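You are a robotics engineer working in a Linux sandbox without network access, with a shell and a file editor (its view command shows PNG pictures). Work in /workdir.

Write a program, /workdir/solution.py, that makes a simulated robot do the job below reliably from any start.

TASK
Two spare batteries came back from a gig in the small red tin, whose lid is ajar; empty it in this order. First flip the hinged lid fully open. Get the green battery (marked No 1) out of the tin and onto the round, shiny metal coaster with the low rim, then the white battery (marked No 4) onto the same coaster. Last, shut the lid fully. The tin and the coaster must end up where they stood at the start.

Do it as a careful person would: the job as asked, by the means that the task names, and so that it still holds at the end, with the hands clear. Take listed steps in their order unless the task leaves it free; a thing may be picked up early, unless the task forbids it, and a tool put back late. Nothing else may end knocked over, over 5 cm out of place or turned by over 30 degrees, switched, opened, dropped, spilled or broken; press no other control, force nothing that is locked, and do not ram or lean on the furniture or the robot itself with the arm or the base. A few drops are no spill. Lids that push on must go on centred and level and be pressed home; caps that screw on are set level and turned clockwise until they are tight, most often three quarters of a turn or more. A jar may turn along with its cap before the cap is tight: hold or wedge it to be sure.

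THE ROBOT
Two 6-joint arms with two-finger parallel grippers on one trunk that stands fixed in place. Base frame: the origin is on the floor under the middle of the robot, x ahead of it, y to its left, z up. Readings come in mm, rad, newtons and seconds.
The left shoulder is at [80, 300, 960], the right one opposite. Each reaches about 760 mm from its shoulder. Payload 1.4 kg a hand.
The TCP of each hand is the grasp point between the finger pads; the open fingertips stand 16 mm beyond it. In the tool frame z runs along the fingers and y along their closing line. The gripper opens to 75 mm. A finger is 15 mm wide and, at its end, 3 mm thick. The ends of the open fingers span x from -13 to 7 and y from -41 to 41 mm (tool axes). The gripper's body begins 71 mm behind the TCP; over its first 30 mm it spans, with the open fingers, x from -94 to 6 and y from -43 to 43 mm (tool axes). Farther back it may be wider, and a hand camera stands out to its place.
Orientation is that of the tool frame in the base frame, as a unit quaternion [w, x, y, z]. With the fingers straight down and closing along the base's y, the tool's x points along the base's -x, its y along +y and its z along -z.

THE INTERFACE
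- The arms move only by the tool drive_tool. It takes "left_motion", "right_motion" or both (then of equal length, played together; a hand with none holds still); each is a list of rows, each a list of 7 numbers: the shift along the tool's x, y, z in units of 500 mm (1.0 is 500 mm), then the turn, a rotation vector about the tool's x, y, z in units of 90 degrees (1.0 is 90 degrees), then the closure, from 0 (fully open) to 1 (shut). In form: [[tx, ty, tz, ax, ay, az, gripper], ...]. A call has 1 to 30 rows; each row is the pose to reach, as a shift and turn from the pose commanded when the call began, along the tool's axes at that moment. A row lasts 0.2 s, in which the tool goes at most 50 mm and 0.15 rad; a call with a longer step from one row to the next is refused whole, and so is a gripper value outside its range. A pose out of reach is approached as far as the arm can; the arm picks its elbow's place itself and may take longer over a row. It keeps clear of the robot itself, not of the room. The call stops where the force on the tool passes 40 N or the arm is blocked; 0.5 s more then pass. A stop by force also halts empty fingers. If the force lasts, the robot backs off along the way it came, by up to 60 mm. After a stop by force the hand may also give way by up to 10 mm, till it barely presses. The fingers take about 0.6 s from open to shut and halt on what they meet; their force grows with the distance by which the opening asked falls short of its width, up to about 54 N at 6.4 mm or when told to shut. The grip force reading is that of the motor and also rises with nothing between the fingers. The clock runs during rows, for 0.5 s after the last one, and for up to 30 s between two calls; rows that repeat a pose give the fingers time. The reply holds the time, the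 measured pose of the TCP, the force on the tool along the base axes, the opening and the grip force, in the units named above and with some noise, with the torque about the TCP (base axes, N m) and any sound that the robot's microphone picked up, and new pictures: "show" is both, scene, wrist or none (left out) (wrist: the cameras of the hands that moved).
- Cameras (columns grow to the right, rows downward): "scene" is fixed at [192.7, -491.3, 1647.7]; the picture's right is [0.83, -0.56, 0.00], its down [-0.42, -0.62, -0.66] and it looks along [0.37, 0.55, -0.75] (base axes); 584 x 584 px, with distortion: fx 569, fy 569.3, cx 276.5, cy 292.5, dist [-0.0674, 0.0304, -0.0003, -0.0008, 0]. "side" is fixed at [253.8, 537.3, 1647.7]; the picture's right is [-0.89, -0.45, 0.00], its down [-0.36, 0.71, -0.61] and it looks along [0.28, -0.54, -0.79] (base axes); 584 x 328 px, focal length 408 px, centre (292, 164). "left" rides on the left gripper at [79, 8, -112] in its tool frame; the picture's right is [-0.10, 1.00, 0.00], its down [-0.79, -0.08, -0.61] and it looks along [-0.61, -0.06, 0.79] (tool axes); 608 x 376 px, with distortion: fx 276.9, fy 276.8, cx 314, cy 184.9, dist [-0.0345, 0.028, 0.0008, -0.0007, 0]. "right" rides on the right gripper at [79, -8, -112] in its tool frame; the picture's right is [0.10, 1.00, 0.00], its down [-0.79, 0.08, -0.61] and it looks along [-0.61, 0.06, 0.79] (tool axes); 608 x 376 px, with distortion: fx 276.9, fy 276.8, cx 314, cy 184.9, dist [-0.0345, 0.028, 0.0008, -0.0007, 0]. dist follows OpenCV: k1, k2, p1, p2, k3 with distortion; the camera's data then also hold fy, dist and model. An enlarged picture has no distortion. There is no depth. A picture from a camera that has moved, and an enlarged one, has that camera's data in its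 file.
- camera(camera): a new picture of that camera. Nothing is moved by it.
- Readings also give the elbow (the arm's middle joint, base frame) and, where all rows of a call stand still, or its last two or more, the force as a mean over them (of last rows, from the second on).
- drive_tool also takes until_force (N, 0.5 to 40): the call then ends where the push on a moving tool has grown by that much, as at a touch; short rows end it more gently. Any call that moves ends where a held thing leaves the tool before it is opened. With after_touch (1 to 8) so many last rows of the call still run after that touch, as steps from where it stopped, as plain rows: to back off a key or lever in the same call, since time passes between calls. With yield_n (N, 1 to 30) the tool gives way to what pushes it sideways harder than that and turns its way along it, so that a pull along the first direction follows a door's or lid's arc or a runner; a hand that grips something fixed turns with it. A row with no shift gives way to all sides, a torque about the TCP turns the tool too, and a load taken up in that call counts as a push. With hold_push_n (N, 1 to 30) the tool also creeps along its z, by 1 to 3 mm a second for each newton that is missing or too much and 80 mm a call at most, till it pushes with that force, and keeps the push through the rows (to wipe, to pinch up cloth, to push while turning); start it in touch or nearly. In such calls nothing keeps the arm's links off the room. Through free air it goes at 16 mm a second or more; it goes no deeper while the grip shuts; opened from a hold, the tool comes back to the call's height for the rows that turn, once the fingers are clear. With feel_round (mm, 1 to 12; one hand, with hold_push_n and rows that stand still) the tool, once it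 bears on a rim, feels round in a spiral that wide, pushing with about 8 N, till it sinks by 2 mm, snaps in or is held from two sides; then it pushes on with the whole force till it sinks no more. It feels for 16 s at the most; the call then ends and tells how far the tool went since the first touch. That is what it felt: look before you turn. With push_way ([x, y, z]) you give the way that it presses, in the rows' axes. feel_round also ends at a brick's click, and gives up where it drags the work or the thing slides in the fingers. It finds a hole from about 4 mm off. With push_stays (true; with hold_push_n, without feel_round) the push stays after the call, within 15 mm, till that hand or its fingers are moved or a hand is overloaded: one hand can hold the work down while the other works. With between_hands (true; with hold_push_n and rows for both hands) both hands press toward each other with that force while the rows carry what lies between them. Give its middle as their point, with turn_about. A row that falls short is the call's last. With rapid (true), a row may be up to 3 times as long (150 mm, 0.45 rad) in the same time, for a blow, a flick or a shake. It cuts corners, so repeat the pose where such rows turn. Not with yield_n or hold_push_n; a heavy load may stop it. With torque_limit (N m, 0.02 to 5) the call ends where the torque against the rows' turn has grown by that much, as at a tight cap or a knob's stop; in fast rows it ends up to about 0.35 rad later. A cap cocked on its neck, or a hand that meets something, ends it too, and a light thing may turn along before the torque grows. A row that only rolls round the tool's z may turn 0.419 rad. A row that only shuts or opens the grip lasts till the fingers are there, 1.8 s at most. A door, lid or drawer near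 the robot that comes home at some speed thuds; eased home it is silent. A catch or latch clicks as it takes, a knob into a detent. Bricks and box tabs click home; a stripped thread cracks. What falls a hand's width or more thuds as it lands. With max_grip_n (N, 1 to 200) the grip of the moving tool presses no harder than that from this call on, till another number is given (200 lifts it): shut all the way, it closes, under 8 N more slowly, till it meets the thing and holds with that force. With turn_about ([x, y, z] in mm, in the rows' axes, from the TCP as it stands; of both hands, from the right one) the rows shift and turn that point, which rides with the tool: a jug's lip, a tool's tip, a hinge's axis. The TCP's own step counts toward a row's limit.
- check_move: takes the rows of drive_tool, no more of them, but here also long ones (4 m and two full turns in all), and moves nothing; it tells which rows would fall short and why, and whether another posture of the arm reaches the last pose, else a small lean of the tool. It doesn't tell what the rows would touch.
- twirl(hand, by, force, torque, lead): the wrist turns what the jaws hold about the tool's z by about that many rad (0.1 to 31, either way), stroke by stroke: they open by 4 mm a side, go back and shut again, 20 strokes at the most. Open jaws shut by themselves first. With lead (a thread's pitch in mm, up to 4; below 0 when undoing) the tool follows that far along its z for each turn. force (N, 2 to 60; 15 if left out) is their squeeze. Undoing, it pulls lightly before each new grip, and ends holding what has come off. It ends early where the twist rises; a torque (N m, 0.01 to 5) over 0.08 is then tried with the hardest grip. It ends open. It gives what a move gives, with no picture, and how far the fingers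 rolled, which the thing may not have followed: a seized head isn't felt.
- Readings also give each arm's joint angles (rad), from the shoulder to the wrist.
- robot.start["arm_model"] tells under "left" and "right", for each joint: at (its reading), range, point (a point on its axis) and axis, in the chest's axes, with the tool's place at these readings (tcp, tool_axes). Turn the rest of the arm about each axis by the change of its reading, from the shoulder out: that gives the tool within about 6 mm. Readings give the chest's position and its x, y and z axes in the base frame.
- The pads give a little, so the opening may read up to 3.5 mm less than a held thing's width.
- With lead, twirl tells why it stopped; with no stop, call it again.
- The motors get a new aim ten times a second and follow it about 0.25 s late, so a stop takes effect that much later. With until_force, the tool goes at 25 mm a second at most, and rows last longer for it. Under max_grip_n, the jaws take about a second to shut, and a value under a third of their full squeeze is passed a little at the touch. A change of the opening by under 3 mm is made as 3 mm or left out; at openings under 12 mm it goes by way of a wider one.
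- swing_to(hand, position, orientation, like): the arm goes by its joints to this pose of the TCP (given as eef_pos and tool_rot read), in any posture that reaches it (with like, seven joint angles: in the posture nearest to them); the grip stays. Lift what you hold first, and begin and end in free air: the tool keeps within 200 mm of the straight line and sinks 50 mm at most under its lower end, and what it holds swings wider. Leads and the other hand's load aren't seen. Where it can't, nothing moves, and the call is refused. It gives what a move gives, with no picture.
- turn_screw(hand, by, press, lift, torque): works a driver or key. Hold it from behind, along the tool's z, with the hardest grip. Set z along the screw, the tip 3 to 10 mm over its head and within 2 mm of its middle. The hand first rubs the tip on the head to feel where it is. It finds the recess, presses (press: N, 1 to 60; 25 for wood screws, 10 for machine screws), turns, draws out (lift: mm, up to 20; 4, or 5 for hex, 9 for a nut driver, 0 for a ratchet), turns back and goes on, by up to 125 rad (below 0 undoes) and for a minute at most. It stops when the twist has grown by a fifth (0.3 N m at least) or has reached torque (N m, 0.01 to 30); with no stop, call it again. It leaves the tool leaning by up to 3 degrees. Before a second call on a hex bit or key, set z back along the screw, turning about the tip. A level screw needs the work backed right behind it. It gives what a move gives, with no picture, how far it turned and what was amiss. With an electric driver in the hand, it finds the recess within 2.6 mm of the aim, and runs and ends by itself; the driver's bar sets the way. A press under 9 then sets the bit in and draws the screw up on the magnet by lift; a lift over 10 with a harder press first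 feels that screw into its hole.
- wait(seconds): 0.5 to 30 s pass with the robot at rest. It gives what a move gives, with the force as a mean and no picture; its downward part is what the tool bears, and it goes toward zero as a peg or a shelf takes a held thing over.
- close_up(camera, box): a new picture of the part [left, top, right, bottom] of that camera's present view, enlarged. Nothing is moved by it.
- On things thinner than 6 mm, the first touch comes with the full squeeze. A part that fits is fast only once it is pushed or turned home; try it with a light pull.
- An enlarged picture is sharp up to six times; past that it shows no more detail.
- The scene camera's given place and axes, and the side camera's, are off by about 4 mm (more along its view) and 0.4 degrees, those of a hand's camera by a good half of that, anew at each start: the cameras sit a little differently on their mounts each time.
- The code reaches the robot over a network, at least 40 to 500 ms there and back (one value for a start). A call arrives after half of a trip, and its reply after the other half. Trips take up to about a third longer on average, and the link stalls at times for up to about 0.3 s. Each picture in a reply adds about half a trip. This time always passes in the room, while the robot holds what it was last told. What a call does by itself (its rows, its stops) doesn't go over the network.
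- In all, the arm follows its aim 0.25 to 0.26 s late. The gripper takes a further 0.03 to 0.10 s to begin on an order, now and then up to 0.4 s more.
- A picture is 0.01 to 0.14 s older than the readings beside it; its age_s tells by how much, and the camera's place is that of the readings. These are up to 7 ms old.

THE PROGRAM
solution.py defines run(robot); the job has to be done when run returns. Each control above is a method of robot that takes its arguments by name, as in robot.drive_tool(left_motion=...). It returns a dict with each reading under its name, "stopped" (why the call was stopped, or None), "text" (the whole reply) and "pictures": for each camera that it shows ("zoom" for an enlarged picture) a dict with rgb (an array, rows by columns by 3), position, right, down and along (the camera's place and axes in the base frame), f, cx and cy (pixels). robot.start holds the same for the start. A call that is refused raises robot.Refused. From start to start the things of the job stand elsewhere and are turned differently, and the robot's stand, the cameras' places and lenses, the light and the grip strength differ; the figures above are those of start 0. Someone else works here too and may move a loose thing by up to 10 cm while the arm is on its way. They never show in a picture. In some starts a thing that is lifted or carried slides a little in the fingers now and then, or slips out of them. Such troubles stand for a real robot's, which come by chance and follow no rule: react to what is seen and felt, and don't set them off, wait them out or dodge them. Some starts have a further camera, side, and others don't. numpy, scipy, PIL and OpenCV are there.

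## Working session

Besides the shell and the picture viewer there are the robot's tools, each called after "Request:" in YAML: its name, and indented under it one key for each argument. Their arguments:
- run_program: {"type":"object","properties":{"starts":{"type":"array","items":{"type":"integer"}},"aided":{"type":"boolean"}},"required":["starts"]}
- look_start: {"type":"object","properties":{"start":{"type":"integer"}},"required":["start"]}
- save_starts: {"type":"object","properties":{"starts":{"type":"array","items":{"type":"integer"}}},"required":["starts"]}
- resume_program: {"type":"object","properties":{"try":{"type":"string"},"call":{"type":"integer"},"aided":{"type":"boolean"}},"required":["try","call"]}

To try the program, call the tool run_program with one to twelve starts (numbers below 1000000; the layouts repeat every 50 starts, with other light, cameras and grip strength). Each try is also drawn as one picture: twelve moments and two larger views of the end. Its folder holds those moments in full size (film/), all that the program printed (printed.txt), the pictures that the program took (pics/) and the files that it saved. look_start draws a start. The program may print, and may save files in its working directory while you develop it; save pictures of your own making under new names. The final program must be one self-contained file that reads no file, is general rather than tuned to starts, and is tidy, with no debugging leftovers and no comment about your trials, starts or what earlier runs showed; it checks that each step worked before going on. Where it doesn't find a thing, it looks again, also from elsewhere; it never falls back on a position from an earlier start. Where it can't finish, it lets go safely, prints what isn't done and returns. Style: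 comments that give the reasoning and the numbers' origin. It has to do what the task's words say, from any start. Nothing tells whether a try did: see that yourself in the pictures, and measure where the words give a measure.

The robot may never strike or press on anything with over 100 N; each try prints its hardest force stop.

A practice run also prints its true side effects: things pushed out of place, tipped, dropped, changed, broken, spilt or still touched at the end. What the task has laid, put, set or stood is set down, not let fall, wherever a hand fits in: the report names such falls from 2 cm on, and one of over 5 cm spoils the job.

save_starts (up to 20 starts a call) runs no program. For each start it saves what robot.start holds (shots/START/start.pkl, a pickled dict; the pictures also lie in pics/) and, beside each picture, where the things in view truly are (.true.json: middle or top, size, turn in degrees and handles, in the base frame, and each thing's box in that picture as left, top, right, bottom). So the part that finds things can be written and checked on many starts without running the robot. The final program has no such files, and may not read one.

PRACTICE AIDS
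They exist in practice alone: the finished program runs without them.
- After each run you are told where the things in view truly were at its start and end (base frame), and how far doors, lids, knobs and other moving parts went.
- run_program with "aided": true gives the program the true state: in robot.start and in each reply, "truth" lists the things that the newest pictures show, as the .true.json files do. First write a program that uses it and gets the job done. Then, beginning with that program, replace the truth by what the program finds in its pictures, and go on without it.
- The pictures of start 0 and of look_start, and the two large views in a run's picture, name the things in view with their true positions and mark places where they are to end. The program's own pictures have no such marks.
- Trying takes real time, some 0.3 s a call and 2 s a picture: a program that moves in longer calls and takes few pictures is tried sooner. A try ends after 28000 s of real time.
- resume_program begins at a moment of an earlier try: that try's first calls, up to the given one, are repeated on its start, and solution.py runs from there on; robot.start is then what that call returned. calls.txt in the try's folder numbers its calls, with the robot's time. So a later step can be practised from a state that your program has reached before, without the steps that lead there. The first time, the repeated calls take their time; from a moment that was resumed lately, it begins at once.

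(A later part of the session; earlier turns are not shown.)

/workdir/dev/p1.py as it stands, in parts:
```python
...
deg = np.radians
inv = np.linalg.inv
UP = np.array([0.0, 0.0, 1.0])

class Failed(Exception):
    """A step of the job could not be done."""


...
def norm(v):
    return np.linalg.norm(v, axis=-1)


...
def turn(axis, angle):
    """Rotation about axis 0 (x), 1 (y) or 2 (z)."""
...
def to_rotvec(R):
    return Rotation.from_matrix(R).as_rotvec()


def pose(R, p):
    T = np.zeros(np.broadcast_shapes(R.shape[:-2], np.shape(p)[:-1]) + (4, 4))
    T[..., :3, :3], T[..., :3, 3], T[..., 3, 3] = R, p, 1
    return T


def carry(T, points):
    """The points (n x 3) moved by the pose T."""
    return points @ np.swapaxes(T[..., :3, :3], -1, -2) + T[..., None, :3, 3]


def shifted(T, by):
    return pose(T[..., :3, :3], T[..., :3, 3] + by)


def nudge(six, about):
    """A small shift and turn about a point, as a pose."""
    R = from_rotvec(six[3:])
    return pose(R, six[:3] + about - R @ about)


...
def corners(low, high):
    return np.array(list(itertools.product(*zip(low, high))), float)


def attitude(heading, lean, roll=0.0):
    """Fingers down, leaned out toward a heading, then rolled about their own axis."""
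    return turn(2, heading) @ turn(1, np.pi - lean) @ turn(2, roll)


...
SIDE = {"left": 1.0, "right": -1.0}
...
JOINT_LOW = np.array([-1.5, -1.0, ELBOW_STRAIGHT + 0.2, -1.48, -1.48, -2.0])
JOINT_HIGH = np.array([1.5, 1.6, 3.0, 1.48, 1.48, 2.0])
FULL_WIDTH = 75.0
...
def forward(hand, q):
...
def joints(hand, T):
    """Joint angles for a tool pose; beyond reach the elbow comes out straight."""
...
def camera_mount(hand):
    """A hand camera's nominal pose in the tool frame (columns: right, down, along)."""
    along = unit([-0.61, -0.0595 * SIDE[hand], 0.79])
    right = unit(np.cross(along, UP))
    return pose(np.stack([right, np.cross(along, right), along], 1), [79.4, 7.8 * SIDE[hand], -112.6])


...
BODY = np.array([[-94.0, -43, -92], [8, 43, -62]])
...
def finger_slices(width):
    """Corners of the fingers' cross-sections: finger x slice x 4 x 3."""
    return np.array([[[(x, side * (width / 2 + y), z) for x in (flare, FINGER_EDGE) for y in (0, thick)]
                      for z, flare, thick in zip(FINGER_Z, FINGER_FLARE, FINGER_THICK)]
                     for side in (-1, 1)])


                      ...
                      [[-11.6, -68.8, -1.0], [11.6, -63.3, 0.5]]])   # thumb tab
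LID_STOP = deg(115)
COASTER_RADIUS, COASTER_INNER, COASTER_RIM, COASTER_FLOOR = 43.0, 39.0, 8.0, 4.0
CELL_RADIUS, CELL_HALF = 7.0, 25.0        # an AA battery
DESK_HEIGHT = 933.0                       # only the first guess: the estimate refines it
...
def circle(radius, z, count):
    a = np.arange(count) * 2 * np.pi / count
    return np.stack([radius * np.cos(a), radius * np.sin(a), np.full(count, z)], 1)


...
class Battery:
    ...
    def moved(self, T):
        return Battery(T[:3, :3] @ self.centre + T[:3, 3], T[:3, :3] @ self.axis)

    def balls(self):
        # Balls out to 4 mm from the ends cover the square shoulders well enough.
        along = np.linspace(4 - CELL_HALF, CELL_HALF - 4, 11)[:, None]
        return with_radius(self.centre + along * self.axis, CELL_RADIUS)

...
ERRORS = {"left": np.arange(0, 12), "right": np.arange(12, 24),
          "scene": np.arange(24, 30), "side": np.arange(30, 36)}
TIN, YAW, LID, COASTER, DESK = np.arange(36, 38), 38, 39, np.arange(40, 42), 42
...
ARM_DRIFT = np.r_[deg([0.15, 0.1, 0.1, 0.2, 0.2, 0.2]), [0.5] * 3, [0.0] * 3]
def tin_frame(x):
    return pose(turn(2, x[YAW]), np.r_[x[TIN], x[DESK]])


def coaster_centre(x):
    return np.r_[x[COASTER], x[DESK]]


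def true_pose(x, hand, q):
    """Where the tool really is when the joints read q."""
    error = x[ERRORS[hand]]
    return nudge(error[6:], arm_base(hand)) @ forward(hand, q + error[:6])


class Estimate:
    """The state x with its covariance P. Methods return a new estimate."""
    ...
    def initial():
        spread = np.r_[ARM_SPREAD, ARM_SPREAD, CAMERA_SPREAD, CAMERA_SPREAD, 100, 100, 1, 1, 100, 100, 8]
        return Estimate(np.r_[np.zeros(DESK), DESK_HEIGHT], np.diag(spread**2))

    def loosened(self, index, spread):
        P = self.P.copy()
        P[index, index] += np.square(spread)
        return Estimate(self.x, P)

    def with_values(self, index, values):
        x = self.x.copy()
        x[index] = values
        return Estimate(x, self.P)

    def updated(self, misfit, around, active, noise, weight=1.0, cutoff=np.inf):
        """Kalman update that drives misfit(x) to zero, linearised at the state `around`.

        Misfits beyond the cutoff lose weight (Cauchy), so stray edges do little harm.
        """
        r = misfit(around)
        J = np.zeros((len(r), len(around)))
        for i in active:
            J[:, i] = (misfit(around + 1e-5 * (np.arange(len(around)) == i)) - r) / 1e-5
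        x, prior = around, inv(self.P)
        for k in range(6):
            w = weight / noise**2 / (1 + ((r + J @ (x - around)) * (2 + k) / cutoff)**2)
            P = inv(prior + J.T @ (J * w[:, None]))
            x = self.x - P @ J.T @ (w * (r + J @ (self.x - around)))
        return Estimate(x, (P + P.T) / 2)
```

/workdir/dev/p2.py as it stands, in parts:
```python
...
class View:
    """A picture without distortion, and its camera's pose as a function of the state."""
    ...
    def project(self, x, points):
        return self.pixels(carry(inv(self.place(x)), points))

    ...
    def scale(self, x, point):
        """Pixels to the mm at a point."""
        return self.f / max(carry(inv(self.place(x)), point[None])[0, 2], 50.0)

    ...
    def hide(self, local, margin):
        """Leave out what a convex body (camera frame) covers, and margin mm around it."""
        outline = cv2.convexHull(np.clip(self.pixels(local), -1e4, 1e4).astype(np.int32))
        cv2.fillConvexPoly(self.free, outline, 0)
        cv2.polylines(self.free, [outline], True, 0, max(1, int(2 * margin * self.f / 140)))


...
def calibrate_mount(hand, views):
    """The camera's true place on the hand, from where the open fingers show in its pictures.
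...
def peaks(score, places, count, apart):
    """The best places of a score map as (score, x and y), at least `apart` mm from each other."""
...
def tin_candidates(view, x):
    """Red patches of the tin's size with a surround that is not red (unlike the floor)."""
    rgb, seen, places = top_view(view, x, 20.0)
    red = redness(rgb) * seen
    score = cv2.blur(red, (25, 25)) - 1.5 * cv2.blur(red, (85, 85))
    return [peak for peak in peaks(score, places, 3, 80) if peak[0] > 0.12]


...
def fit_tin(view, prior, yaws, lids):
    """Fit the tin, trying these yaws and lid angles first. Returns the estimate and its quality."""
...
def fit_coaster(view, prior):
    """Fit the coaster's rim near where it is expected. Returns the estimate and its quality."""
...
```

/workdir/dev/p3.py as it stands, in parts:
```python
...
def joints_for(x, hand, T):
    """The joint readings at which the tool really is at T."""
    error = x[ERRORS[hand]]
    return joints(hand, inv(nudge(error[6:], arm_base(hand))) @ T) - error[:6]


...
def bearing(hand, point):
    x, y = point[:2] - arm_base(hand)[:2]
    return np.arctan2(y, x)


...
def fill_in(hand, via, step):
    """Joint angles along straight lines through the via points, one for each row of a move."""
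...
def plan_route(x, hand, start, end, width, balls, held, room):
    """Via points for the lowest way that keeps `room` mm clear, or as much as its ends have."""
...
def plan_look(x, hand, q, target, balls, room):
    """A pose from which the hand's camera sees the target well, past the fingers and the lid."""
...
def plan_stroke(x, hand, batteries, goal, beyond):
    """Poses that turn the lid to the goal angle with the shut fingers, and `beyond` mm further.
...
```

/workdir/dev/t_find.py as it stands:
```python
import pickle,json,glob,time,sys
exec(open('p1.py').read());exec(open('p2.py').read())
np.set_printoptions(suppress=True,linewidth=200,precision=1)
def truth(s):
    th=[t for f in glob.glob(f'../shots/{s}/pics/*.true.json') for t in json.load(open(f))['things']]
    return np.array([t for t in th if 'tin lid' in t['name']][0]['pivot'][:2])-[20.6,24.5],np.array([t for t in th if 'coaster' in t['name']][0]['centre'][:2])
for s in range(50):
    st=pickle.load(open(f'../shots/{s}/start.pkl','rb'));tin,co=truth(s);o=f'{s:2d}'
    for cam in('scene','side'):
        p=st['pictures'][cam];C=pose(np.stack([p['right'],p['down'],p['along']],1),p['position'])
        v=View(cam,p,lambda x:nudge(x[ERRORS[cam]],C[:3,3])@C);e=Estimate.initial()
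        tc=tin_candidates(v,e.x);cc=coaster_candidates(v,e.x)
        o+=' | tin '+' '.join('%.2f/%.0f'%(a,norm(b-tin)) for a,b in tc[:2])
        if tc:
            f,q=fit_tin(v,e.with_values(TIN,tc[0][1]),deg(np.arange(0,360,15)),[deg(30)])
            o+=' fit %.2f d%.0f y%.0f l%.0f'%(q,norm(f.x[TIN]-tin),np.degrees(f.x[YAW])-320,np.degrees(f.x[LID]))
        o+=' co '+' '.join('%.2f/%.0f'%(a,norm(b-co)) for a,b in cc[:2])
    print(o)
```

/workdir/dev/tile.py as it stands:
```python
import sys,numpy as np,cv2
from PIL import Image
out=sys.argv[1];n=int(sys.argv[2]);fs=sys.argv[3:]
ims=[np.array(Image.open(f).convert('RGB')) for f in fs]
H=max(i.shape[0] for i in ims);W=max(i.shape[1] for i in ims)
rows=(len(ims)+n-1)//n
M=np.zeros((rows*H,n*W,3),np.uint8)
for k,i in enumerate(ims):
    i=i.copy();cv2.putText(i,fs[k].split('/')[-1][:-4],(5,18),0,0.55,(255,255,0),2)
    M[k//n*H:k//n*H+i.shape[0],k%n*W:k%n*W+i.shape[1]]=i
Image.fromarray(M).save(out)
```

```bash
cd /workdir/dev; python3 - <<'E'
s=open('p2.py').read()
s=s.replace('''    score = cv2.blur(red, (25, 25)) - 1.5 * cv2.blur(red, (85, 85))
    return [peak for peak in peaks(score, places, 3, 80) if peak[0] > 0.12]''','''    # The surround is the band from 70 to 100 mm out.
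    surround = (cv2.blur(red, (100, 100)) - 0.49 * cv2.blur(red, (70, 70))) / 0.51
    score = cv2.GaussianBlur(red, (0, 0), 12) - 1.5 * surround
    return [peak for peak in peaks(score, places, 3, 80) if peak[0] > 0.12]''')
open('p2.py','w').write(s)
s=open('p1.py').read()
s=s.replace('''class Failed(Exception):
    """A step of the job could not be done."""
''','''class Mishap(Exception):
    """Something did not go as planned; the step looks again and starts over."""


class Failed(Exception):
    """A step of the job could not be done."""
''')
s=s.replace('''        return Estimate(np.r_[np.zeros(DESK), DESK_HEIGHT], np.diag(spread**2))
''','''        return Estimate(np.zeros(len(spread)), np.diag(spread**2)).with_values([LID, DESK], [LID_AJAR, DESK_HEIGHT])
''')
s=s.replace('''LID_STOP = deg(115)
''','''LID_AJAR, LID_STOP = deg(30), deg(115)
''')
s=s.replace('''    def updated(self, misfit''','''    def surprise(self, later):
        """By how many standard deviations, all told, a later estimate differs from this one."""
        change = later.x - self.x
        return np.sqrt(change @ np.linalg.solve(self.P, change))

    def updated(self, misfit''')
open('p1.py','w').write(s)
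E
python3 t_find.py | cut -c1-190
cat > p4.py <<'E'

# ------------------------------------------------------------------------------ one arm

# Joint friction leaves the tool short of its command. Measured outward, sideways and
# upward: a steady sag, and the play that has to be taken up when the motion reverses.
SAG, PLAY = np.array([0.0, 0.0, 1.5]), np.array([1.0, 2.2, 5.0])
FAST, SLOW = 30.0, 5.0                      # mm a row: in free air, and near things


class Arm:
    """Moves one arm through joint readings, keeping track of the pose it was told to take."""

    def __init__(self, robot, hand):
        self.robot, self.hand = robot, hand
        self.mount = camera_mount(hand)
        self.closure, self.held = 0.0, None
        self.read(robot.start)
        self.command = self.reading
        # Parked over the place where it starts, which is known to be free, and 130 mm above the desk.
        place = self.reading[:3, 3]
        self.home = joints(hand, pose(attitude(bearing(hand, place), deg(25)), [place[0] + 30, place[1], 1060]))

    def read(self, reply):
        R = Rotation.from_quat(np.roll(reply[self.hand + "_tool_rot"], -1)).as_matrix()
        self.reading = pose(R, np.array(reply[self.hand + "_eef_pos"]))
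        self.q, self.width = joints(self.hand, self.reading), reply[self.hand + "_width"]

    def play(self, commands, **options):
        """Run one row for each commanded pose. Returns why the arm stopped early, if it did."""
        for first in range(0, len(commands), 25):       # 25 rows stay under half a turn
            part = np.array(commands[first:first + 25])
            steps = inv(self.command) @ part
            rows = np.column_stack([steps[:, :3, 3] / 500, to_rotvec(steps[:, :3, :3]) / (np.pi / 2),
                                    np.full(len(part), self.closure)])
            reply = self.robot.drive_tool(**{self.hand + "_motion": rows.tolist()}, **options)
            self.read(reply)
            self.command = self.reading if reply["stopped"] else part[-1]
            if reply["stopped"]:
                return reply["stopped"]
        return None

    def anchor(self):
        """Rows only ever shift the last command; an absolute move makes it known exactly."""
        quaternion = np.roll(Rotation.from_matrix(self.command[:3, :3]).as_quat(), 1)
        self.read(self.robot.swing_to(hand=self.hand, position=self.command[:3, 3].tolist(),
                                      orientation=quaternion.tolist()))

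    def follow(self, via, step):
        """Go through the via points, leading the tool by as much as friction will hold it back."""
        axes, at = turn(2, via[-1][0]), self.reading[:3, 3]
        lead = np.clip((self.command[:3, 3] - at) @ axes, SAG - 1.6 * PLAY, SAG + 1.6 * PLAY)
        low, high = np.minimum(lead, SAG - PLAY), np.maximum(lead, SAG + PLAY)
        commands = []
        for T in forward(self.hand, fill_in(self.hand, [self.q, *via], step)):
            lead, at = np.clip(lead + 2 * (T[:3, 3] - at) @ axes, low, high), T[:3, 3]
            commands.append(shifted(T, axes @ lead))
        # Never ask for more than the joints can do: the command would no longer be known.
        slack = np.array([0.04, 0.04, 0.12, 0.04, 0.04, 0.04])
        commands = forward(self.hand, np.clip(joints(self.hand, np.array(commands)),
                                              JOINT_LOW - slack, JOINT_HIGH + slack))
        stopped = self.play([*commands, commands[-1]])
        if stopped:
            self.play([shifted(self.command, rise * UP) for rise in (5, 10, 15, 20)])
            self.anchor()
            raise Mishap(f"the {self.hand} arm stopped: {stopped}")

    def miss(self, q):
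        """What is still lacking from the tool's place to that of the readings q."""
        return forward(self.hand, q)[:3, 3] - self.reading[:3, 3]

    def settle(self, q, within=0.8):
        for _ in range(3):
            if norm(self.miss(q)) > within:
                self.follow([q], SLOW)

    def set_opening(self, width, **options):
        self.closure = 1 - width / FULL_WIDTH
        self.play([self.command] * 2, **options)

    def rise_to_home(self):
        """The hands may start below the desk's edge, so straight up comes first."""
        start = self.command
        heights = np.arange(0, 1000 - start[2, 3], 20.0)
        self.play([shifted(start, height * UP) for height in heights])
        self.follow([self.home], FAST)
        self.anchor()
E
cat > p5.py <<'E'

# ------------------------------------------------------------------------------ the job

class Job:
    def __init__(self, robot):
        self.robot = robot
        self.arms = {hand: Arm(robot, hand) for hand in SIDE}
        self.fixed_cameras = [camera for camera in ("scene", "side") if camera in robot.start["pictures"]]
        self.estimate = Estimate.initial()
        self.batteries = {}
        self.lid_guesses = [LID_AJAR]

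    @property
    def x(self):
        return self.estimate.x

    def obstacles(self):
        return obstacles(self.x, self.batteries.values())

    def middle(self, thing):
        return np.r_[self.x[TIN], self.x[DESK] + 25] if thing == "tin" else coaster_centre(self.x) + COASTER_RIM * UP

    # ---- moving

    def travel(self, arm, q, room=15.0):
        """Move through free air. The other arm gets out of the way first."""
        for other in self.arms.values():
            if other is not arm:
                self.park(other)
        self.route(arm, q, room)

    def route(self, arm, q, room):
        via = plan_route(self.x, arm.hand, arm.q, q, max(arm.width, 0), self.obstacles(), arm.held, room)
        arm.follow(via[1:], FAST)

    def park(self, arm):
        if norm(arm.miss(arm.home)) > 25:
            self.route(arm, arm.home, 25.0)

    # ---- looking

    def view(self, camera, picture):
        if camera in self.fixed_cameras:
            given = pose(np.stack([picture[axis] for axis in ("right", "down", "along")], 1), picture["position"])
            return View(camera, picture, lambda x: nudge(x[ERRORS[camera]], given[:3, 3]) @ given)
        arm = self.arms[camera]
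        q, mount = arm.q, arm.mount
        view = View(camera, picture, lambda x: true_pose(x, camera, q) @ mount)
        parts = [*finger_slices(arm.width).reshape(2, -1, 3), corners(*BODY)]
        if arm.held:
            parts.append((arm.held.balls()[[0, -1], None, :3] + corners([-8] * 3, [8] * 3)).reshape(-1, 3))
        for part in parts:
            view.hide(carry(inv(mount), part), 2.0)
        return view

    def picture(self, camera):
        return self.view(camera, self.robot.camera(camera=camera)["pictures"][camera])

    def close_up(self, camera, point, radius):
        """An enlarged picture of what lies within the radius of a point."""
        whole = self.view(camera, self.robot.start["pictures"][camera])      # only for its geometry
        size = np.array(whole.free.shape[::-1])
        half = size * np.clip(radius * whole.scale(self.x, point) / size[1], 1 / 12, 1 / 2)
        centre = np.clip(whole.project(self.x, point[None])[0], half, size - half)
        box = [int(edge) for edge in (*(centre - half), *(centre + half))]
        return self.view(camera, self.robot.close_up(camera=camera, box=box)["pictures"]["zoom"])

    def fit(self, thing, view, prior, any_yaw=False):
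        if view.camera in SIDE:
            prior = prior.loosened(ERRORS[view.camera], ARM_DRIFT)
        if thing == "coaster":
            fitted, quality = fit_coaster(view, prior)
        else:
            yaws = prior.x[YAW] + deg(np.arange(0, 360, 15) if any_yaw else [0])
            fitted, quality = fit_tin(view, prior, yaws, self.lid_guesses)
        return fitted, quality, prior.surprise(fitted)

    def adopt(self, fitted):
        self.estimate = fitted

    def confirm(self, thing, camera, least=0.55):
        """Refine the estimate with a close-up. False if the thing is not where it was."""
        self.last_view = self.close_up(camera, self.middle(thing), 75)
        fitted, quality, surprise = self.fit(thing, self.last_view, self.estimate)
        if quality < least or surprise > 6:
            return False
        self.adopt(fitted)
        if thing == "tin":
            self.lid_guesses = [self.x[LID]]
        return True

    def overviews(self):
        """Pictures to search in: the fixed cameras' first, then the hands' from over the desk."""
        for arm in self.arms.values():
            self.park(arm)
        for camera in self.fixed_cameras:
            yield self.picture(camera)
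        for ahead, hand in itertools.product((540, 660), SIDE):
            self.go_look(self.arms[hand], np.array([ahead, 60 * SIDE[hand], self.x[DESK]]), 110)
            yield self.picture(hand)

    def search(self, thing):
        index, candidates = (TIN, tin_candidates) if thing == "tin" else (COASTER, coaster_candidates)
        unknown = self.estimate.loosened(index, [100, 100])
        if thing == "tin":
            unknown = unknown.loosened([YAW, LID], [1, 1])
        for view in self.overviews():
            for _, place in candidates(view, self.x):
                close = self.close_up(view.camera, np.r_[place, self.x[DESK] + 15], 90)
                fitted, quality, _ = self.fit(thing, close, unknown.with_values(index, place), any_yaw=True)
                if quality > 0.7:
                    return self.adopt(fitted)
        raise Failed(f"the {thing} was not found")

    def go_look(self, arm, target, room):
        cost, T = plan_look(self.x, arm.hand, arm.q, target, self.obstacles(), room)
        if np.isfinite(cost):
            arm.closure = 0.0
            self.travel(arm, joints_for(self.x, arm.hand, T), room)

    def inspect(self, thing, arm):
        """Measure a thing with a hand's camera, searching for it if it has been moved."""
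        for _ in range(3):
            # Till the arm's error is known, the hand may be 25 mm from where it seems to be.
            unsure = np.trace(self.estimate.P[np.ix_(ERRORS[arm.hand], ERRORS[arm.hand])][3:6, 3:6]) > deg(3)**2
            self.go_look(arm, self.middle(thing), 45 if unsure else 20)
            if self.confirm(thing, arm.hand, 0.7):
                return
            self.search(thing)
        raise Failed(f"the {thing} could not be measured")

    def survey(self):
        for hand, arm in self.arms.items():
            views = [self.view(hand, self.robot.start["pictures"][hand])]
            arm.rise_to_home()
            views.append(self.picture(hand))
            arm.mount = calibrate_mount(hand, views)
        for thing in ("tin", "coaster"):
            self.search(thing)
            for camera in self.fixed_cameras:
                self.confirm(thing, camera, 0.7)
        return True

    def home_in(self, arm, goal, thing):
        """Take the hand to goal(), a true pose that moves with the estimate, and correct it by sight."""
        self.travel(arm, joints_for(self.x, arm.hand, goal()))
        for _ in range(3):
            if not self.confirm(thing, arm.hand):
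                raise Mishap(f"the {thing} is not where it was")
            q = joints_for(self.x, arm.hand, goal())
            off = norm(arm.miss(q)[:2])
            arm.settle(q, 1.5)
            if off < 2.5:
                break

    # ---- the lid

    def swing_lid(self, goal, beyond):
        """True once the lid is seen at the goal angle; otherwise it gets a push toward it."""
        plans = {hand: plan_stroke(self.x, hand, self.batteries.values(), goal, beyond)[0] for hand in SIDE}
        arm = self.arms[min(plans, key=plans.get)]
        self.inspect("tin", arm)
        if abs(self.x[LID] - goal) < deg(3):
            return True
        cost, path = plan_stroke(self.x, arm.hand, self.batteries.values(), goal, beyond)
        if not np.isfinite(cost):
            raise Mishap("there is no way to push the lid")
        path = inv(tin_frame(self.x)) @ path
        arm.set_opening(0.0, max_grip_n=10)
        self.home_in(arm, lambda: tin_frame(self.x) @ path[0], "tin")
        via = joints_for(self.x, arm.hand, tin_frame(self.x) @ path)
        self.lid_guesses = np.linspace(self.x[LID], goal, 5)
        self.estimate = self.estimate.loosened([*TIN, YAW, LID], [3, 3, deg(3), 1])
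        arm.follow(via[1:4], SLOW)
        arm.settle(via[3], 1.5)
        arm.follow(via[4:-4], SLOW)
        self.estimate = self.estimate.with_values(LID, goal)
        arm.follow(via[-4:], SLOW)
        return False
E
cat > dbg.py <<'E'

# ---------------- development only
import pickle,time
np.set_printoptions(suppress=True,linewidth=200,precision=1)
_n=[0]
def _draw(view,x,name,extra=()):
    im=np.clip(view.rgb,0,255).astype(np.uint8)[...,::-1].copy();im[view.free==0]//=2
    for outl in(tin_outline,coaster_outline):
        px,_=outl(view,x)
        for u,v in px(x):cv2.circle(im,(int(u*8),int(v*8)),6,(0,255,0),-1,cv2.LINE_AA,3)
    for u,v in extra:cv2.circle(im,(int(u*8),int(v*8)),8,(255,0,255),-1,cv2.LINE_AA,3)
    _n[0]+=1;cv2.imwrite(f'd{_n[0]:02d}_{name}.jpg',im)
def _save(job,view,tag,**kw):
    d=dict(camera=view.camera,raw=view.raw,free=view.free,x=job.estimate.x,P=job.estimate.P,lids=job.lid_guesses,tag=tag,
           batteries={k:(b.centre,b.axis) for k,b in job.batteries.items()},truth=getattr(job.robot,'_truth',None),**kw)
    if view.camera in SIDE:a=job.arms[view.camera];d.update(q=a.q,mount=a.mount,width=a.width,held=a.held and (a.held.centre,a.held.axis))
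    pickle.dump(d,open(f'v{_n[0]:02d}.pkl','wb'))
_vi=View.__init__
def _vinit(self,camera,picture,place):_vi(self,camera,picture,place);self.raw=picture
View.__init__=_vinit
_fit=Job.fit
def _f(self,thing,view,prior,any_yaw=False):
    t=time.time();r=_fit(self,thing,view,prior,any_yaw);x=r[0].x
    _draw(view,x,thing+'_'+view.camera);_save(self,view,thing,prior=(prior.x,prior.P),any_yaw=any_yaw,fitted=(x,r[0].P))
    print(f'  [{_n[0]}] fit {thing} {view.camera} q {r[1]:.2f} s {r[2]:.1f} tin {x[TIN]} yaw {np.degrees(x[YAW])%360-360:.1f} lid {np.degrees(x[LID]):.1f} co {x[COASTER]} desk {x[DESK]:.1f} {time.time()-t:.1f}s')
    return r
Job.fit=_f
_fo=Arm.follow
def _follow(self,via,step):
    try:_fo(self,via,step)
    finally:print(f'    {self.hand} to {forward(self.hand,via[-1])[:3,3]} miss {self.miss(via[-1])} w {self.width} t {self.t} F {self.F}')
Arm.follow=_follow
_rd=Arm.read
def _read(self,reply):
    _rd(self,reply);self.t=reply['t'];self.F=reply[self.hand+'_force']
    if 'reach' in reply['text'] or 'short' in reply['text'] or reply['stopped'] or 'sound' in reply['text'].lower():print('TEXT',reply['text'][:260].replace('\n',' | '))
Arm.read=_read
E
cat > r1.py <<'E'
def run(robot):
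    job=Job(robot);job.survey()
    for h,a in job.arms.items():print(h,'mount',(inv(camera_mount(h))@a.mount)[:3,3])
    for goal,b in((LID_STOP,1.5),(0,3)):
        for k in range(3):
            print('lid',goal,k)
            if job.swing_lid(goal,b):break
        if goal:
            for a in job.arms.values():job.inspect('tin',a);job.inspect('coaster',a)
    for a in job.arms.values():job.park(a)
E
cat > mk.sh <<'E'
#!/bin/bash
cd /workdir/dev; cat p1.py p2.py p3.py p4.py p5.py "$@" > ../solution.py; python3 -m py_compile ../solution.py && echo built; rm -rf ../__pycache__
E
chmod +x mk.sh; ./mk.sh dbg.py r1.py
```

```text
 0 | tin 0.34/21 0.20/524 fit 0.97 d6 y0 l29 co 0.99/14 0.47/292 | tin 0.62/4 0.24/222 fit 1.00 d1 y-0 l28 co 1.00/3 0.59/414
 1 | tin 0.42/9 0.13/310 fit 0.98 d4 y0 l29 co 1.00/7 0.52/435 | tin 0.59/2 0.22/333 fit 0.98 d6 y0 l28 co 0.99/9 0.60/463
 2 | tin 0.56/20 0.30/207 fit 1.00 d6 y-0 l29 co 1.00/13 0.44/354 | tin 0.36/24 0.19/496 fit 0.95 d5 y1 l29 co 0.97/7 0.45/324
 3 | tin 0.45/19 0.20/484 fit 0.99 d4 y1 l26 co 0.99/11 0.53/452 | tin 0.64/3 0.17/169 fit 0.96 d9 y-1 l31 co 0.98/5 0.46/367
 4 | tin 0.36/63 0.20/367 fit 0.96 d7 y0 l30 co 1.00/16 0.56/143 | tin 0.54/2 0.26/293 fit 0.99 d5 y1 l27 co 0.98/6 0.57/261
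 5 | tin 0.60/73 0.50/50 fit 1.00 d13 y-0 l30 co 0.83/9 0.41/368 | tin 0.56/11 0.36/222 fit 1.00 d7 y0 l28 co 0.98/8 0.56/289
 6 | tin 0.48/364 0.42/47 fit 0.37 d383 y-212 l40 co 0.73/9 0.52/139 | tin 0.37/46 0.15/391 fit 0.76 d4 y-2 l29 co 0.99/2 0.60/145
 7 | tin 0.38/12 0.17/239 fit 0.93 d13 y-0 l29 co 0.99/16 0.49/508 | tin 0.58/4 0.26/284 fit 1.00 d6 y-0 l28 co 0.99/7 0.53/533
 8 | tin 0.56/17 0.20/228 fit 1.00 d5 y1 l29 co 1.00/6 0.43/143 | tin 0.64/5 0.31/384 fit 0.89 d3 y1 l29 co 1.00/6 0.73/294
 9 | tin 0.40/33 0.28/440 fit 0.99 d7 y1 l30 co 1.00/3 0.52/423 | tin 0.56/15 0.17/322 fit 0.86 d4 y-0 l27 co 0.99/4 0.48/268
10 | tin 0.33/15 0.27/444 fit 0.99 d6 y0 l30 co 1.00/4 0.60/463 | tin 0.40/24 0.19/276 fit 0.81 d11 y1 l28 co 0.86/9 0.57/440
11 | tin 0.34/26 0.18/312 fit 1.00 d14 y-0 l29 co 1.00/12 0.53/278 | tin 0.55/5 0.24/214 fit 0.98 d5 y-1 l30 co 0.99/2 0.56/442
12 | tin 0.59/12 0.18/294 fit 0.88 d9 y1 l29 co 1.00/12 0.52/502 | tin 0.34/11 0.18/297 fit 0.99 d5 y-0 l29 co 0.99/4 0.56/417
13 | tin 0.58/5 0.24/340 fit 1.00 d4 y0 l29 co 0.99/5 0.55/465 | tin 0.37/21 0.25/440 fit 0.94 d8 y-2 l29 co 0.95/7 0.48/252
14 | tin 0.36/4 0.22/367 fit 0.99 d7 y-0 l30 co 1.00/10 0.48/459 | tin 0.66/5 0.22/305 fit 1.00 d2 y0 l29 co 1.00/2 0.42/432
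15 | tin 0.67/15 0.33/67 fit 1.00 d3 y0 l29 co 0.72/18 0.46/361 | tin 0.34/30 0.20/455 fit 0.81 d14 y-3 l32 co 0.97/10 0.53/303
16 | tin 0.58/11 0.33/301 fit 0.99 d8 y-0 l29 co 1.00/8 0.52/368 | tin 0.60/3 0.33/394 fit 0.98 d3 y-0 l26 co 0.97/4 0.58/377
17 | tin 0.38/23 0.19/390 fit 0.95 d2 y-1 l31 co 1.00/4 0.51/343 | tin 0.60/10 0.31/270 fit 1.00 d3 y0 l28 co 1.00/4 0.61/423
18 | tin 0.39/24 fit 0.93 d7 y-0 l28 co 1.00/9 0.52/457 | tin 0.65/5 0.21/528 fit 0.93 d2 y-0 l40 co 0.99/1 0.60/303
19 | tin 0.62/12 0.29/381 fit 1.00 d8 y-0 l29 co 1.00/8 0.63/474 | tin 0.46/14 0.28/524 fit 0.91 d3 y-1 l30 co 0.99/5 0.54/357
20 | tin 0.43/19 0.20/222 fit 0.99 d5 y1 l26 co 1.00/4 0.64/280 | tin 0.58/6 0.29/256 fit 0.99 d3 y-0 l28 co 0.99/4 0.54/276
21 | tin 0.53/14 0.34/77 fit 0.89 d6 y-0 l30 co 0.96/8 0.52/204 | tin 0.37/20 0.29/260 fit 0.67 d21 y8 l23 co 0.76/11 0.50/307
22 | tin 0.29/30 0.16/390 fit 0.93 d15 y-1 l-7 co 0.97/11 0.46/148 | tin 0.55/2 0.36/313 fit 0.99 d3 y0 l28 co 0.99/4 0.56/390
23 | tin 0.27/472 0.24/6 fit 0.38 d431 y-216 l-1 co 1.00/7 0.58/444 | tin 0.51/14 0.24/317 fit 0.99 d8 y-0 l31 co 0.90/16 0.40/202
24 | tin 0.39/55 0.24/325 fit 1.00 d6 y-0 l30 co 1.00/6 0.56/130 | tin 0.61/11 0.22/199 fit 0.97 d13 y-0 l30 co 0.99/8 0.49/449
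25 | tin 0.54/18 0.13/218 fit 0.87 d12 y0 l28 co 1.00/11 0.54/448 | tin 0.62/8 0.30/246 fit 1.00 d6 y0 l29 co 0.99/8 0.55/495
26 | tin 0.67/4 0.31/366 fit 0.99 d5 y-0 l30 co 0.98/10 0.50/397 | tin 0.40/35 0.20/236 fit 0.94 d2 y-3 l32 co 0.79/2 0.62/357
27 | tin 0.39/17 0.18/320 fit 1.00 d11 y-0 l29 co 1.00/8 0.48/440 | tin 0.56/9 0.31/249 fit 1.00 d3 y-0 l29 co 0.99/8 0.58/436
28 | tin 0.39/14 0.25/339 fit 0.97 d17 y-0 l29 co 0.99/21 0.59/484 | tin 0.42/21 0.22/392 fit 0.93 d2 y-1 l37 co 0.98/5 0.49/355
29 | tin 0.41/74 fit 0.92 d4 y-0 l30 co 0.48/130 0.46/154 | tin 0.62/15 0.24/228 fit 0.97 d13 y1 l31 co 0.95/14 0.57/444
30 | tin 0.35/39 0.14/357 fit 0.97 d3 y1 l30 co 0.99/9 0.54/273 | tin 0.59/9 0.32/87 fit 1.00 d6 y1 l30 co 0.78/11 0.43/277
31 | tin 0.60/10 0.31/79 fit 0.89 d5 y0 l30 co 0.71/9 0.46/169 | tin 0.47/7 0.21/339 fit 0.91 d13 y-0 l27 co 0.98/9 0.55/336
32 | tin 0.50/30 0.32/51 fit 0.82 d33 y0 l30 co 0.94/17 0.55/217 | tin 0.50/19 0.18/481 fit 0.98 d5 y-1 l29 co 0.99/1 0.52/417
33 | tin 0.37/29 0.25/383 fit 0.96 d8 y0 l30 co 0.97/6 0.56/412 | tin 0.60/1 0.37/285 fit 0.99 d4 y0 l29 co 0.99/4 0.56/431
34 | tin 0.62/6 0.56/121 fit 1.00 d9 y-0 l30 co 0.79/33 0.47/368 | tin 0.37/57 0.29/26 fit 0.99 d6 y0 l29 co 0.67/11 0.49/237
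35 | tin 0.31/20 0.13/244 fit 0.88 d13 y-0 l29 co 1.00/13 0.51/387 | tin 0.58/2 0.20/218 fit 0.98 d7 y1 l28 co 0.99/10 0.47/406
36 | tin 0.67/3 0.41/79 fit 1.00 d6 y-0 l29 co 0.73/8 0.46/86 | tin 0.49/19 0.25/325 fit 0.90 d5 y-0 l28 co 0.99/1 0.64/324
37 | tin 0.55/27 0.26/54 fit 0.89 d22 y-1 l29 co 0.96/10 0.50/175 | tin 0.57/9 0.21/284 fit 0.84 d18 y-1 l18 co 0.98/9 0.55/373
38 | tin 0.29/49 0.16/268 fit 0.96 d7 y-1 l29 co 0.99/8 0.55/457 | tin 0.64/6 0.20/409 fit 1.00 d4 y-0 l28 co 1.00/1 0.46/459
39 | tin 0.44/23 fit 0.92 d5 y0 l29 co 1.00/5 0.55/284 | tin 0.66/7 0.33/333 fit 1.00 d8 y0 l29 co 1.00/9 0.59/443
40 | tin 0.41/27 0.20/491 fit 0.95 d6 y-0 l33 co 0.99/6 0.56/213 | tin 0.60/7 0.23/222 fit 0.98 d8 y0 l28 co 0.97/10 0.53/442
41 | tin 0.33/51 0.32/275 fit 0.98 d2 y-0 l29 co 1.00/4 0.69/237 | tin 0.51/14 0.20/417 fit 0.91 d13 y-1 l27 co 0.99/8 0.69/241
42 | tin 0.49/24 0.15/359 fit 0.98 d0 y0 l29 co 1.00/5 0.53/438 | tin 0.62/10 0.37/280 fit 0.97 d6 y1 l28 co 1.00/9 0.50/346
43 | tin 0.40/39 0.22/255 fit 0.94 d7 y-1 l28 co 1.00/6 0.48/111 | tin 0.61/6 0.27/320 fit 0.84 d9 y1 l29 co 0.84/7 0.53/463
44 | tin 0.35/7 0.24/392 fit 1.00 d11 y0 l30 co 1.00/9 0.53/477 | tin 0.60/12 0.35/292 fit 1.00 d7 y1 l29 co 0.96/13 0.56/454
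45 | tin 0.38/23 0.22/474 fit 0.87 d14 y0 l26 co 1.00/8 0.52/481 | tin 0.58/4 0.27/231 fit 0.99 d6 y-0 l29 co 0.98/6 0.56/558
46 | tin 0.42/37 0.20/530 fit 0.99 d8 y-0 l26 co 1.00/18 0.53/418 | tin 0.61/4 0.21/219 fit 0.98 d4 y-0 l28 co 0.98/6 0.61/416
47 | tin 0.30/34 0.14/376 fit 1.00 d6 y-0 l29 co 1.00/12 0.55/269 | tin 0.55/5 0.31/343 fit 0.98 d2 y0 l29 co 0.98/3 0.55/465
48 | tin 0.57/20 0.50/113 fit 1.00 d2 y-0 l29 co 0.79/18 0.46/151 | tin 0.52/13 0.14/294 fit 0.97 d11 y-0 l25 co 0.99/4 0.42/543
49 | tin 0.27/43 0.18/348 fit 0.94 d6 y-1 l30 co 0.99/3 0.55/129 | tin 0.54/14 0.34/94 fit 0.88 d6 y-0 l30 co 0.80/9 0.55/328
built
```

Request:
run_program:
  starts: [0]
  aided: true

```text
start 0: the program ran to its end; ended at 136 s after 59 calls; force stops 0; side effects: none; picture: runs/008_start0/film.png
truly, at the start (base frame, mm): pick tin lid middle [621.0, 101.0, 971.0], turned to 29.6 degrees (shut 0.0, open 115.0); rechargeable battery middle [608.0, 110.0, 942.0], turned -90.0 degrees; metal coaster middle [734.0, -16.0, 937.0], turned 169.0 degrees; rechargeable battery middle [633.0, 90.0, 942.0], turned -90.0 degrees; clear key middle [620.0, 369.0, 946.0], slid to -0.0 (shut 0.0, open 2.0); keypad full stop key middle [620.0, 388.0, 946.0], slid to -0.0 (shut 0.0, open 2.0); keypad zero key middle [620.0, 416.0, 946.0], slid to -0.0 (shut 0.0, open 2.0); keypad enter key middle [640.0, 369.0, 947.0], slid to -0.0 (shut 0.0, open 2.0); keypad three key middle [640.0, 388.0, 947.0], slid to -0.0 (shut 0.0, open 2.0); keypad two key middle [640.0, 406.0, 947.0], slid to -0.0 (shut 0.0, open 2.0); right arrow key middle [620.0, 449.0, 946.0], slid to -0.0 (shut 0.0, open 2.0); keypad one key middle [640.0, 425.0, 947.0], slid to -0.0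 (shut 0.0, open 2.0); keypad equals key middle [661.0, 369.0, 948.0], slid to -0.0 (shut 0.0, open 2.0); down arrow key middle [620.0, 468.0, 946.0], slid to -0.0 (shut 0.0, open 2.0); keypad six key middle [661.0, 388.0, 948.0], slid to -0.0 (shut 0.0, open 2.0); keypad five key middle [661.0, 406.0, 948.0], slid to -0.0 (shut 0.0, open 2.0)
truly, at the end (base frame, mm): pick tin lid middle [617.0, 97.0, 954.0], turned to -0.0 degrees (shut 0.0, open 115.0); rechargeable battery middle [608.0, 112.0, 942.0], turned -90.0 degrees; metal coaster middle [734.0, -16.0, 937.0], turned 169.0 degrees; rechargeable battery middle [632.0, 92.0, 942.0], turned -90.0 degrees; clear key middle [620.0, 369.0, 946.0], slid to -0.0 (shut 0.0, open 2.0); keypad full stop key middle [620.0, 388.0, 946.0], slid to -0.0 (shut 0.0, open 2.0); keypad enter key middle [640.0, 369.0, 947.0], slid to -0.0 (shut 0.0, open 2.0); keypad zero key middle [620.0, 416.0, 946.0], slid to -0.0 (shut 0.0, open 2.0); keypad three key middle [640.0, 388.0, 947.0], slid to -0.0 (shut 0.0, open 2.0); keypad two key middle [640.0, 406.0, 947.0], slid to -0.0 (shut 0.0, open 2.0); keypad equals key middle [661.0, 369.0, 948.0], slid to -0.0 (shut 0.0, open 2.0); right arrow key middle [620.0, 449.0, 946.0], slid to -0.0 (shut 0.0, open 2.0); keypad one key middle [640.0, 425.0, 947.0], slid to -0.0 (shut 0.0, open 2.0); keypad six key middle [661.0, 388.0, 948.0], slid to -0.0 (shut 0.0, open 2.0); down arrow key middle [620.0, 468.0, 946.0], slid to -0.0 (shut 0.0, open 2.0); keypad five key middle [661.0, 406.0, 948.0], slid to -0.0 (shut 0.0, open 2.0)
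truly, parts that move: pick tin lid turns from 0 (shut) to 115 (open) degrees: 29.6 at the start, -0 to 115 on the way, -0 at the end; clear key slides from 0 (shut) to 2 (open) mm: -0 at the start, -0 to -0 on the way, -0 at the end; keypad full stop key slides from 0 (shut) to 2 (open) mm: -0 at the start, -0 to -0 on the way, -0 at the end; keypad zero key slides from 0 (shut) to 2 (open) mm: -0 at the start, -0 to -0 on the way, -0 at the end; keypad enter key slides from 0 (shut) to 2 (open) mm: -0 at the start, -0 to -0 on the way, -0 at the end; keypad three key slides from 0 (shut) to 2 (open) mm: -0 at the start, -0 to -0 on the way, -0 at the end; keypad two key slides from 0 (shut) to 2 (open) mm: -0 at the start, -0 to -0 on the way, -0 at the end; right arrow key slides from 0 (shut) to 2 (open) mm: -0 at the start, -0 to -0 on the way, -0 at the end
]
lid 2.007128639793479 1
    left to [ 556.2   97.4 1036.2] miss [ 0.8  2.8 -0.1] w 74.6 t 58.4 F [5.7, -4.3, 1.9]
  [9] fit tin left q 0.97 s 1.0 tin [624.5 103.2] yaw -39.6 lid 115.4 co [738.2 -15.8] desk 934.5 0.1s
    left to [ 557.1  100.2 1036.8] miss [-1.  -1.3 -1.8] w 74.6 t 60.8 F [4.3, -3.6, 1.4]
  [10] fit tin left q 0.99 s 0.4 tin [624.6 103.2] yaw -39.6 lid 115.3 co [738.2 -15.8] desk 934.6 0.1s
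    left to [ 641.7   43.8 1038.5] miss [ 3.9  3.3 -9.2] w 74.6 t 63.9 F [-5.5, 3.5, -1.7]
  [11] fit coaster left q 1.00 s 1.3 tin [624.6 102.3] yaw -39.7 lid 115.2 co [738.1 -15.7] desk 934.4 0.1s
    left to [ 426.7  302.9 1060. ] miss [-3.4 -2.1 -4.7] w 74.6 t 70.3 F [1.4, -0.4, 0.4]
    right to [ 519.6   58.1 1059.4] miss [ 2.4 -1.6 -6.6] w 75.0 t 75.8 F [-4.4, -5.4, -1.6]
  [12] fit tin right q 0.91 s 0.8 tin [624.8 101.7] yaw -39.7 lid 115.4 co [738.3 -16.3] desk 934.2 0.1s
    right to [ 639.4  -76.8 1039. ] miss [-0.   3.1  9.2] w 75.0 t 79.4 F [5.6, 2.2, 1.4]
  [13] fit coaster right q 1.00 s 0.8 tin [625.3 101.6] yaw -39.7 lid 115.4 co [738.7 -15.9] desk 934.3 0.1s
lid 0 0
    right to [ 427.  -298.3 1060. ] miss [-2.1  2.1 -5.8] w 75.0 t 86.0 F [3.6, 0.4, 2.8]
    left to [ 574.2  118.8 1047.2] miss [ 2.3 -0.3  4.2] w 74.6 t 91.3 F [-4.1, 1.6, -2.2]
  [14] fit tin left q 1.00 s 2.2 tin [624.9 100.6] yaw -39.8 lid 115.4 co [738.6 -16.1] desk 934.3 0.1s
    left to [ 617.1  204.6 1014.3] miss [-0.6 -1.3 -4.4] w 0.0 t 106.6 F [-0.6, -0.1, 2.0]
  [15] fit tin left q 0.99 s 0.8 tin [624.7 100.7] yaw -39.8 lid 115.4 co [738.4 -16. ] desk 934.4 0.1s
    left to [ 617.   205.6 1013.3] miss [1.3 0.5 4.5] w 0.0 t 108.8 F [2.5, 0.8, 1.4]
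    left to [ 617.   205.6 1013.3] miss [ -0.6  -0.  -10.1] w 0.0 t 110.1 F [-5.5, -1.5, -1.1]
    left to [ 617.   205.6 1013.3] miss [0.9 0.1 2.2] w 0.0 t 111.8 F [2.4, 1.5, 1.2]
    left to [645.  172.7 988. ] miss [ 2.   0.6 -0.4] w 0.0 t 115.3 F [-5.9, 0.1, -0.8]
    left to [645.  172.7 988. ] miss [ 0.7  0.3 -0.7] w 0.0 t 116.6 F [-7.8, 0.4, -1.0]
    left to [593.6 111.4 958.4] miss [-4.6  1.3 -2. ] w 0.0 t 124.2 F [6.2, -0.1, 0.6]
    left to [565.6 144.4 990.7] miss [-2.8 -0.1 -1.7] w 0.0 t 128.3 F [4.9, -0.2, 0.0]
lid 0 1
    left to [ 571.6  143.6 1032.9] miss [  1.6  -2.4 -10.1] w 74.6 t 131.8 F [-4.1, 0.9, -2.2]
  [16] fit tin left q 1.00 s 1.1 tin [623.   98.7] yaw -39.9 lid -0.1 co [738.4 -16. ] desk 934.4 0.1s
    left to [ 426.7  302.9 1060. ] miss [-0.7  0.6 -3.5] w 74.6 t 136.3 F [3.9, 0.2, 1.7]
```

View /workdir/runs/008_start0/film.png

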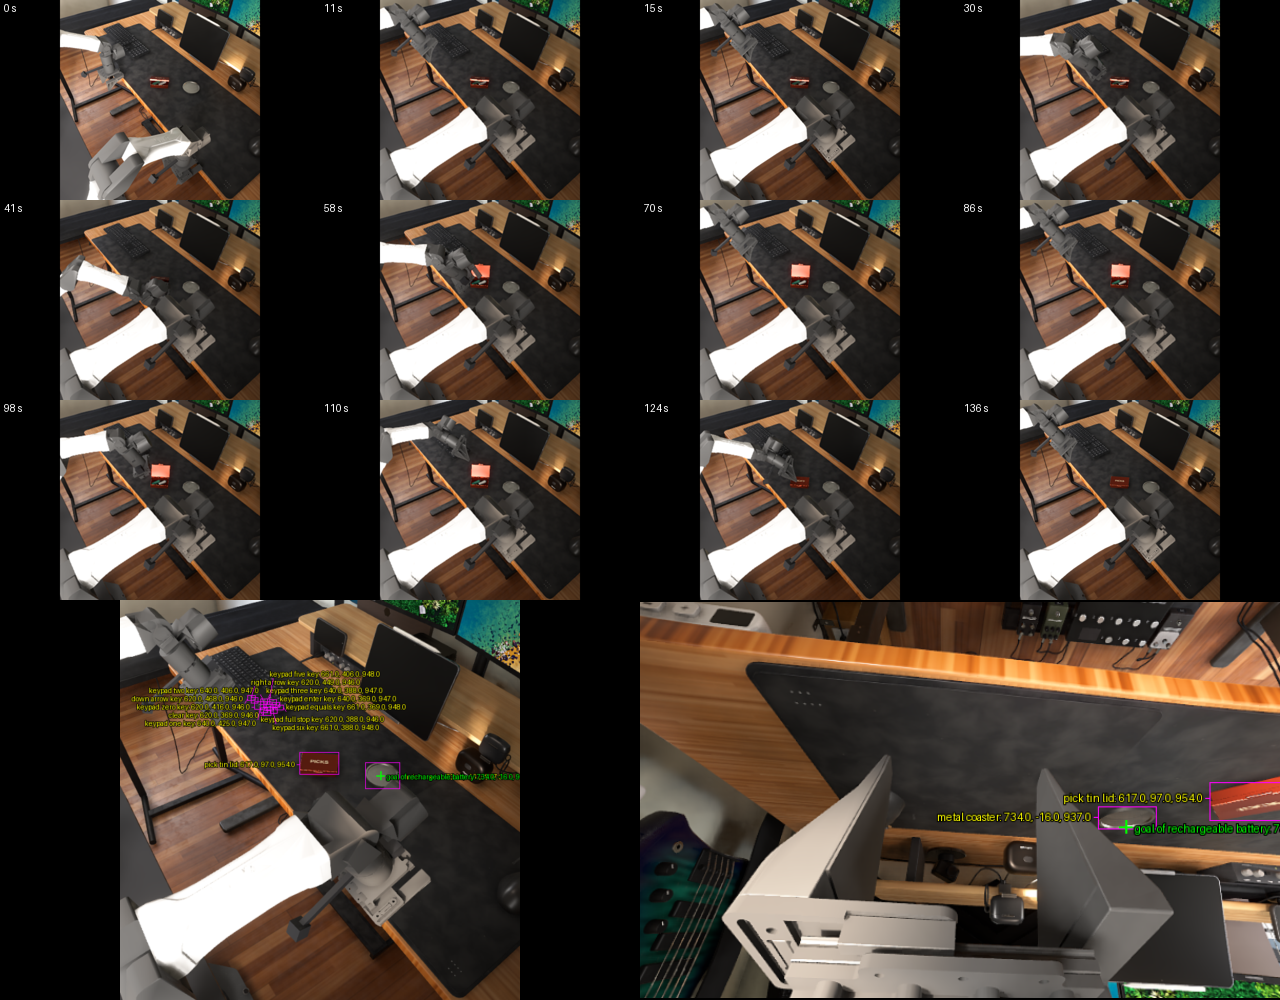

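```bash
cd /workdir; head -24 runs/008_start0/printed.txt; python3 dev/tile.py m.png 3 runs/008_start0/d{05,06,07,08,09,11,12,13,14,15,16}*.jpg; ls runs/008_start0
```

```text
    left to [ 426.7  302.9 1060. ] miss [-3.   2.9 -5.3] w 75.0 t 4.1 F [1.0, 0.3, 0.3]
    right to [ 427.  -298.3 1060. ] miss [-1.9  1.6 -3.4] w 75.0 t 10.1 F [0.2, 0.8, -1.4]
  [1] fit tin scene q 0.99 s 4.0 tin [623.6 103.7] yaw -39.8 lid 29.7 co [0. 0.] desk 935.1 0.1s
  [2] fit tin scene q 0.97 s 1.1 tin [623.3 103.5] yaw -39.8 lid 30.0 co [0. 0.] desk 935.0 0.1s
  [3] fit tin side q 0.00 s 0.0 tin [623.3 103.5] yaw -39.8 lid 30.0 co [0. 0.] desk 935.0 0.0s
  [4] fit coaster scene q 0.86 s 0.6 tin [622.2 103.2] yaw -39.8 lid 30.0 co [736.8 -13.1] desk 934.5 0.1s
  [5] fit coaster scene q 0.88 s 0.4 tin [621.8 103.2] yaw -39.8 lid 30.0 co [736.3 -13.2] desk 934.5 0.1s
  [6] fit coaster side q 1.00 s 0.7 tin [621.8 101.8] yaw -39.9 lid 30.0 co [736.3 -14.6] desk 933.2 0.1s
left mount [-1.2 -2.5  2.2]
right mount [ 2.4 -2.4  1.8]
lid 2.007128639793479 0
    left to [ 527.8  115.4 1076.3] miss [ 2.7  1.2 -6.7] w 75.0 t 22.8 F [-3.5, 3.8, -2.3]
  [7] fit tin left q 1.00 s 1.4 tin [623.8 100.6] yaw -39.9 lid 29.9 co [738. -16.] desk 934.2 0.1s
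    left to [554.4  57.8 989.5] miss [ 1.1 -0.1 -2.8] w 0.0 t 32.9 F [-1.2, 2.4, 1.6]
  [8] fit tin left q 1.00 s 0.8 tin [624.  100.9] yaw -40.0 lid 29.8 co [738.1 -15.8] desk 934.4 0.1s
    left to [553.7  57.5 989.8] miss [-0.2  0.6  2.3] w 0.0 t 34.8 F [-2.3, 2.8, 0.4]
    left to [553.7  57.5 989.8] miss [-0.2  0.1  2. ] w 0.0 t 36.1 F [0.8, -1.1, 0.1]
    left to [553.7  57.5 989.8] miss [ 0.8 -0.4  0.9] w 0.0 t 37.4 F [-2.0, 2.3, -2.8]
    left to [596.   77.4 972.1] miss [ 0.6 -1.9  1.4] w 0.0 t 41.1 F [-3.4, 2.1, 1.0]
    left to [596.   77.4 972.1] miss [-0.   1.1 -3.8] w 0.0 t 42.4 F [-5.0, 4.1, -1.1]
    left to [596.   77.4 972.1] miss [ 0.8 -1.6  3.4] w 0.0 t 43.7 F [2.1, -2.6, 1.0]
    left to [596.   77.4 972.1] miss [ 0.9  0.6 -3.8] w 0.0 t 45.0 F [-3.6, 3.9, -1.3]
    left to [ 643.2  132.8 1006.3] miss [-1.3  0.6 -4.4] w 0.0 t 50.4 F [-7.3, 3.3, -0.3]
    left to [ 597.6  109.1 1026.3] miss [-1.3  1.2  0.4] w 0.0 t 54.5 F [6.1, -5.0, 1.1]
calls.txt
d01_tin_scene.jpg
d02_tin_scene.jpg
d03_tin_side.jpg
d04_coaster_scene.jpg
d05_coaster_scene.jpg
d06_coaster_side.jpg
d07_tin_left.jpg
d08_tin_left.jpg
d09_tin_left.jpg
d10_tin_left.jpg
d11_coaster_left.jpg
d12_tin_right.jpg
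d13_coaster_right.jpg
d14_tin_left.jpg
d15_tin_left.jpg
d16_tin_left.jpg
film
film.png
pics
printed.txt
solution.py
v01.pkl
v02.pkl
v03.pkl
v04.pkl
v05.pkl
v06.pkl
v07.pkl
v08.pkl
v09.pkl
v10.pkl
v11.pkl
v12.pkl
v13.pkl
v14.pkl
v15.pkl
v16.pkl
```

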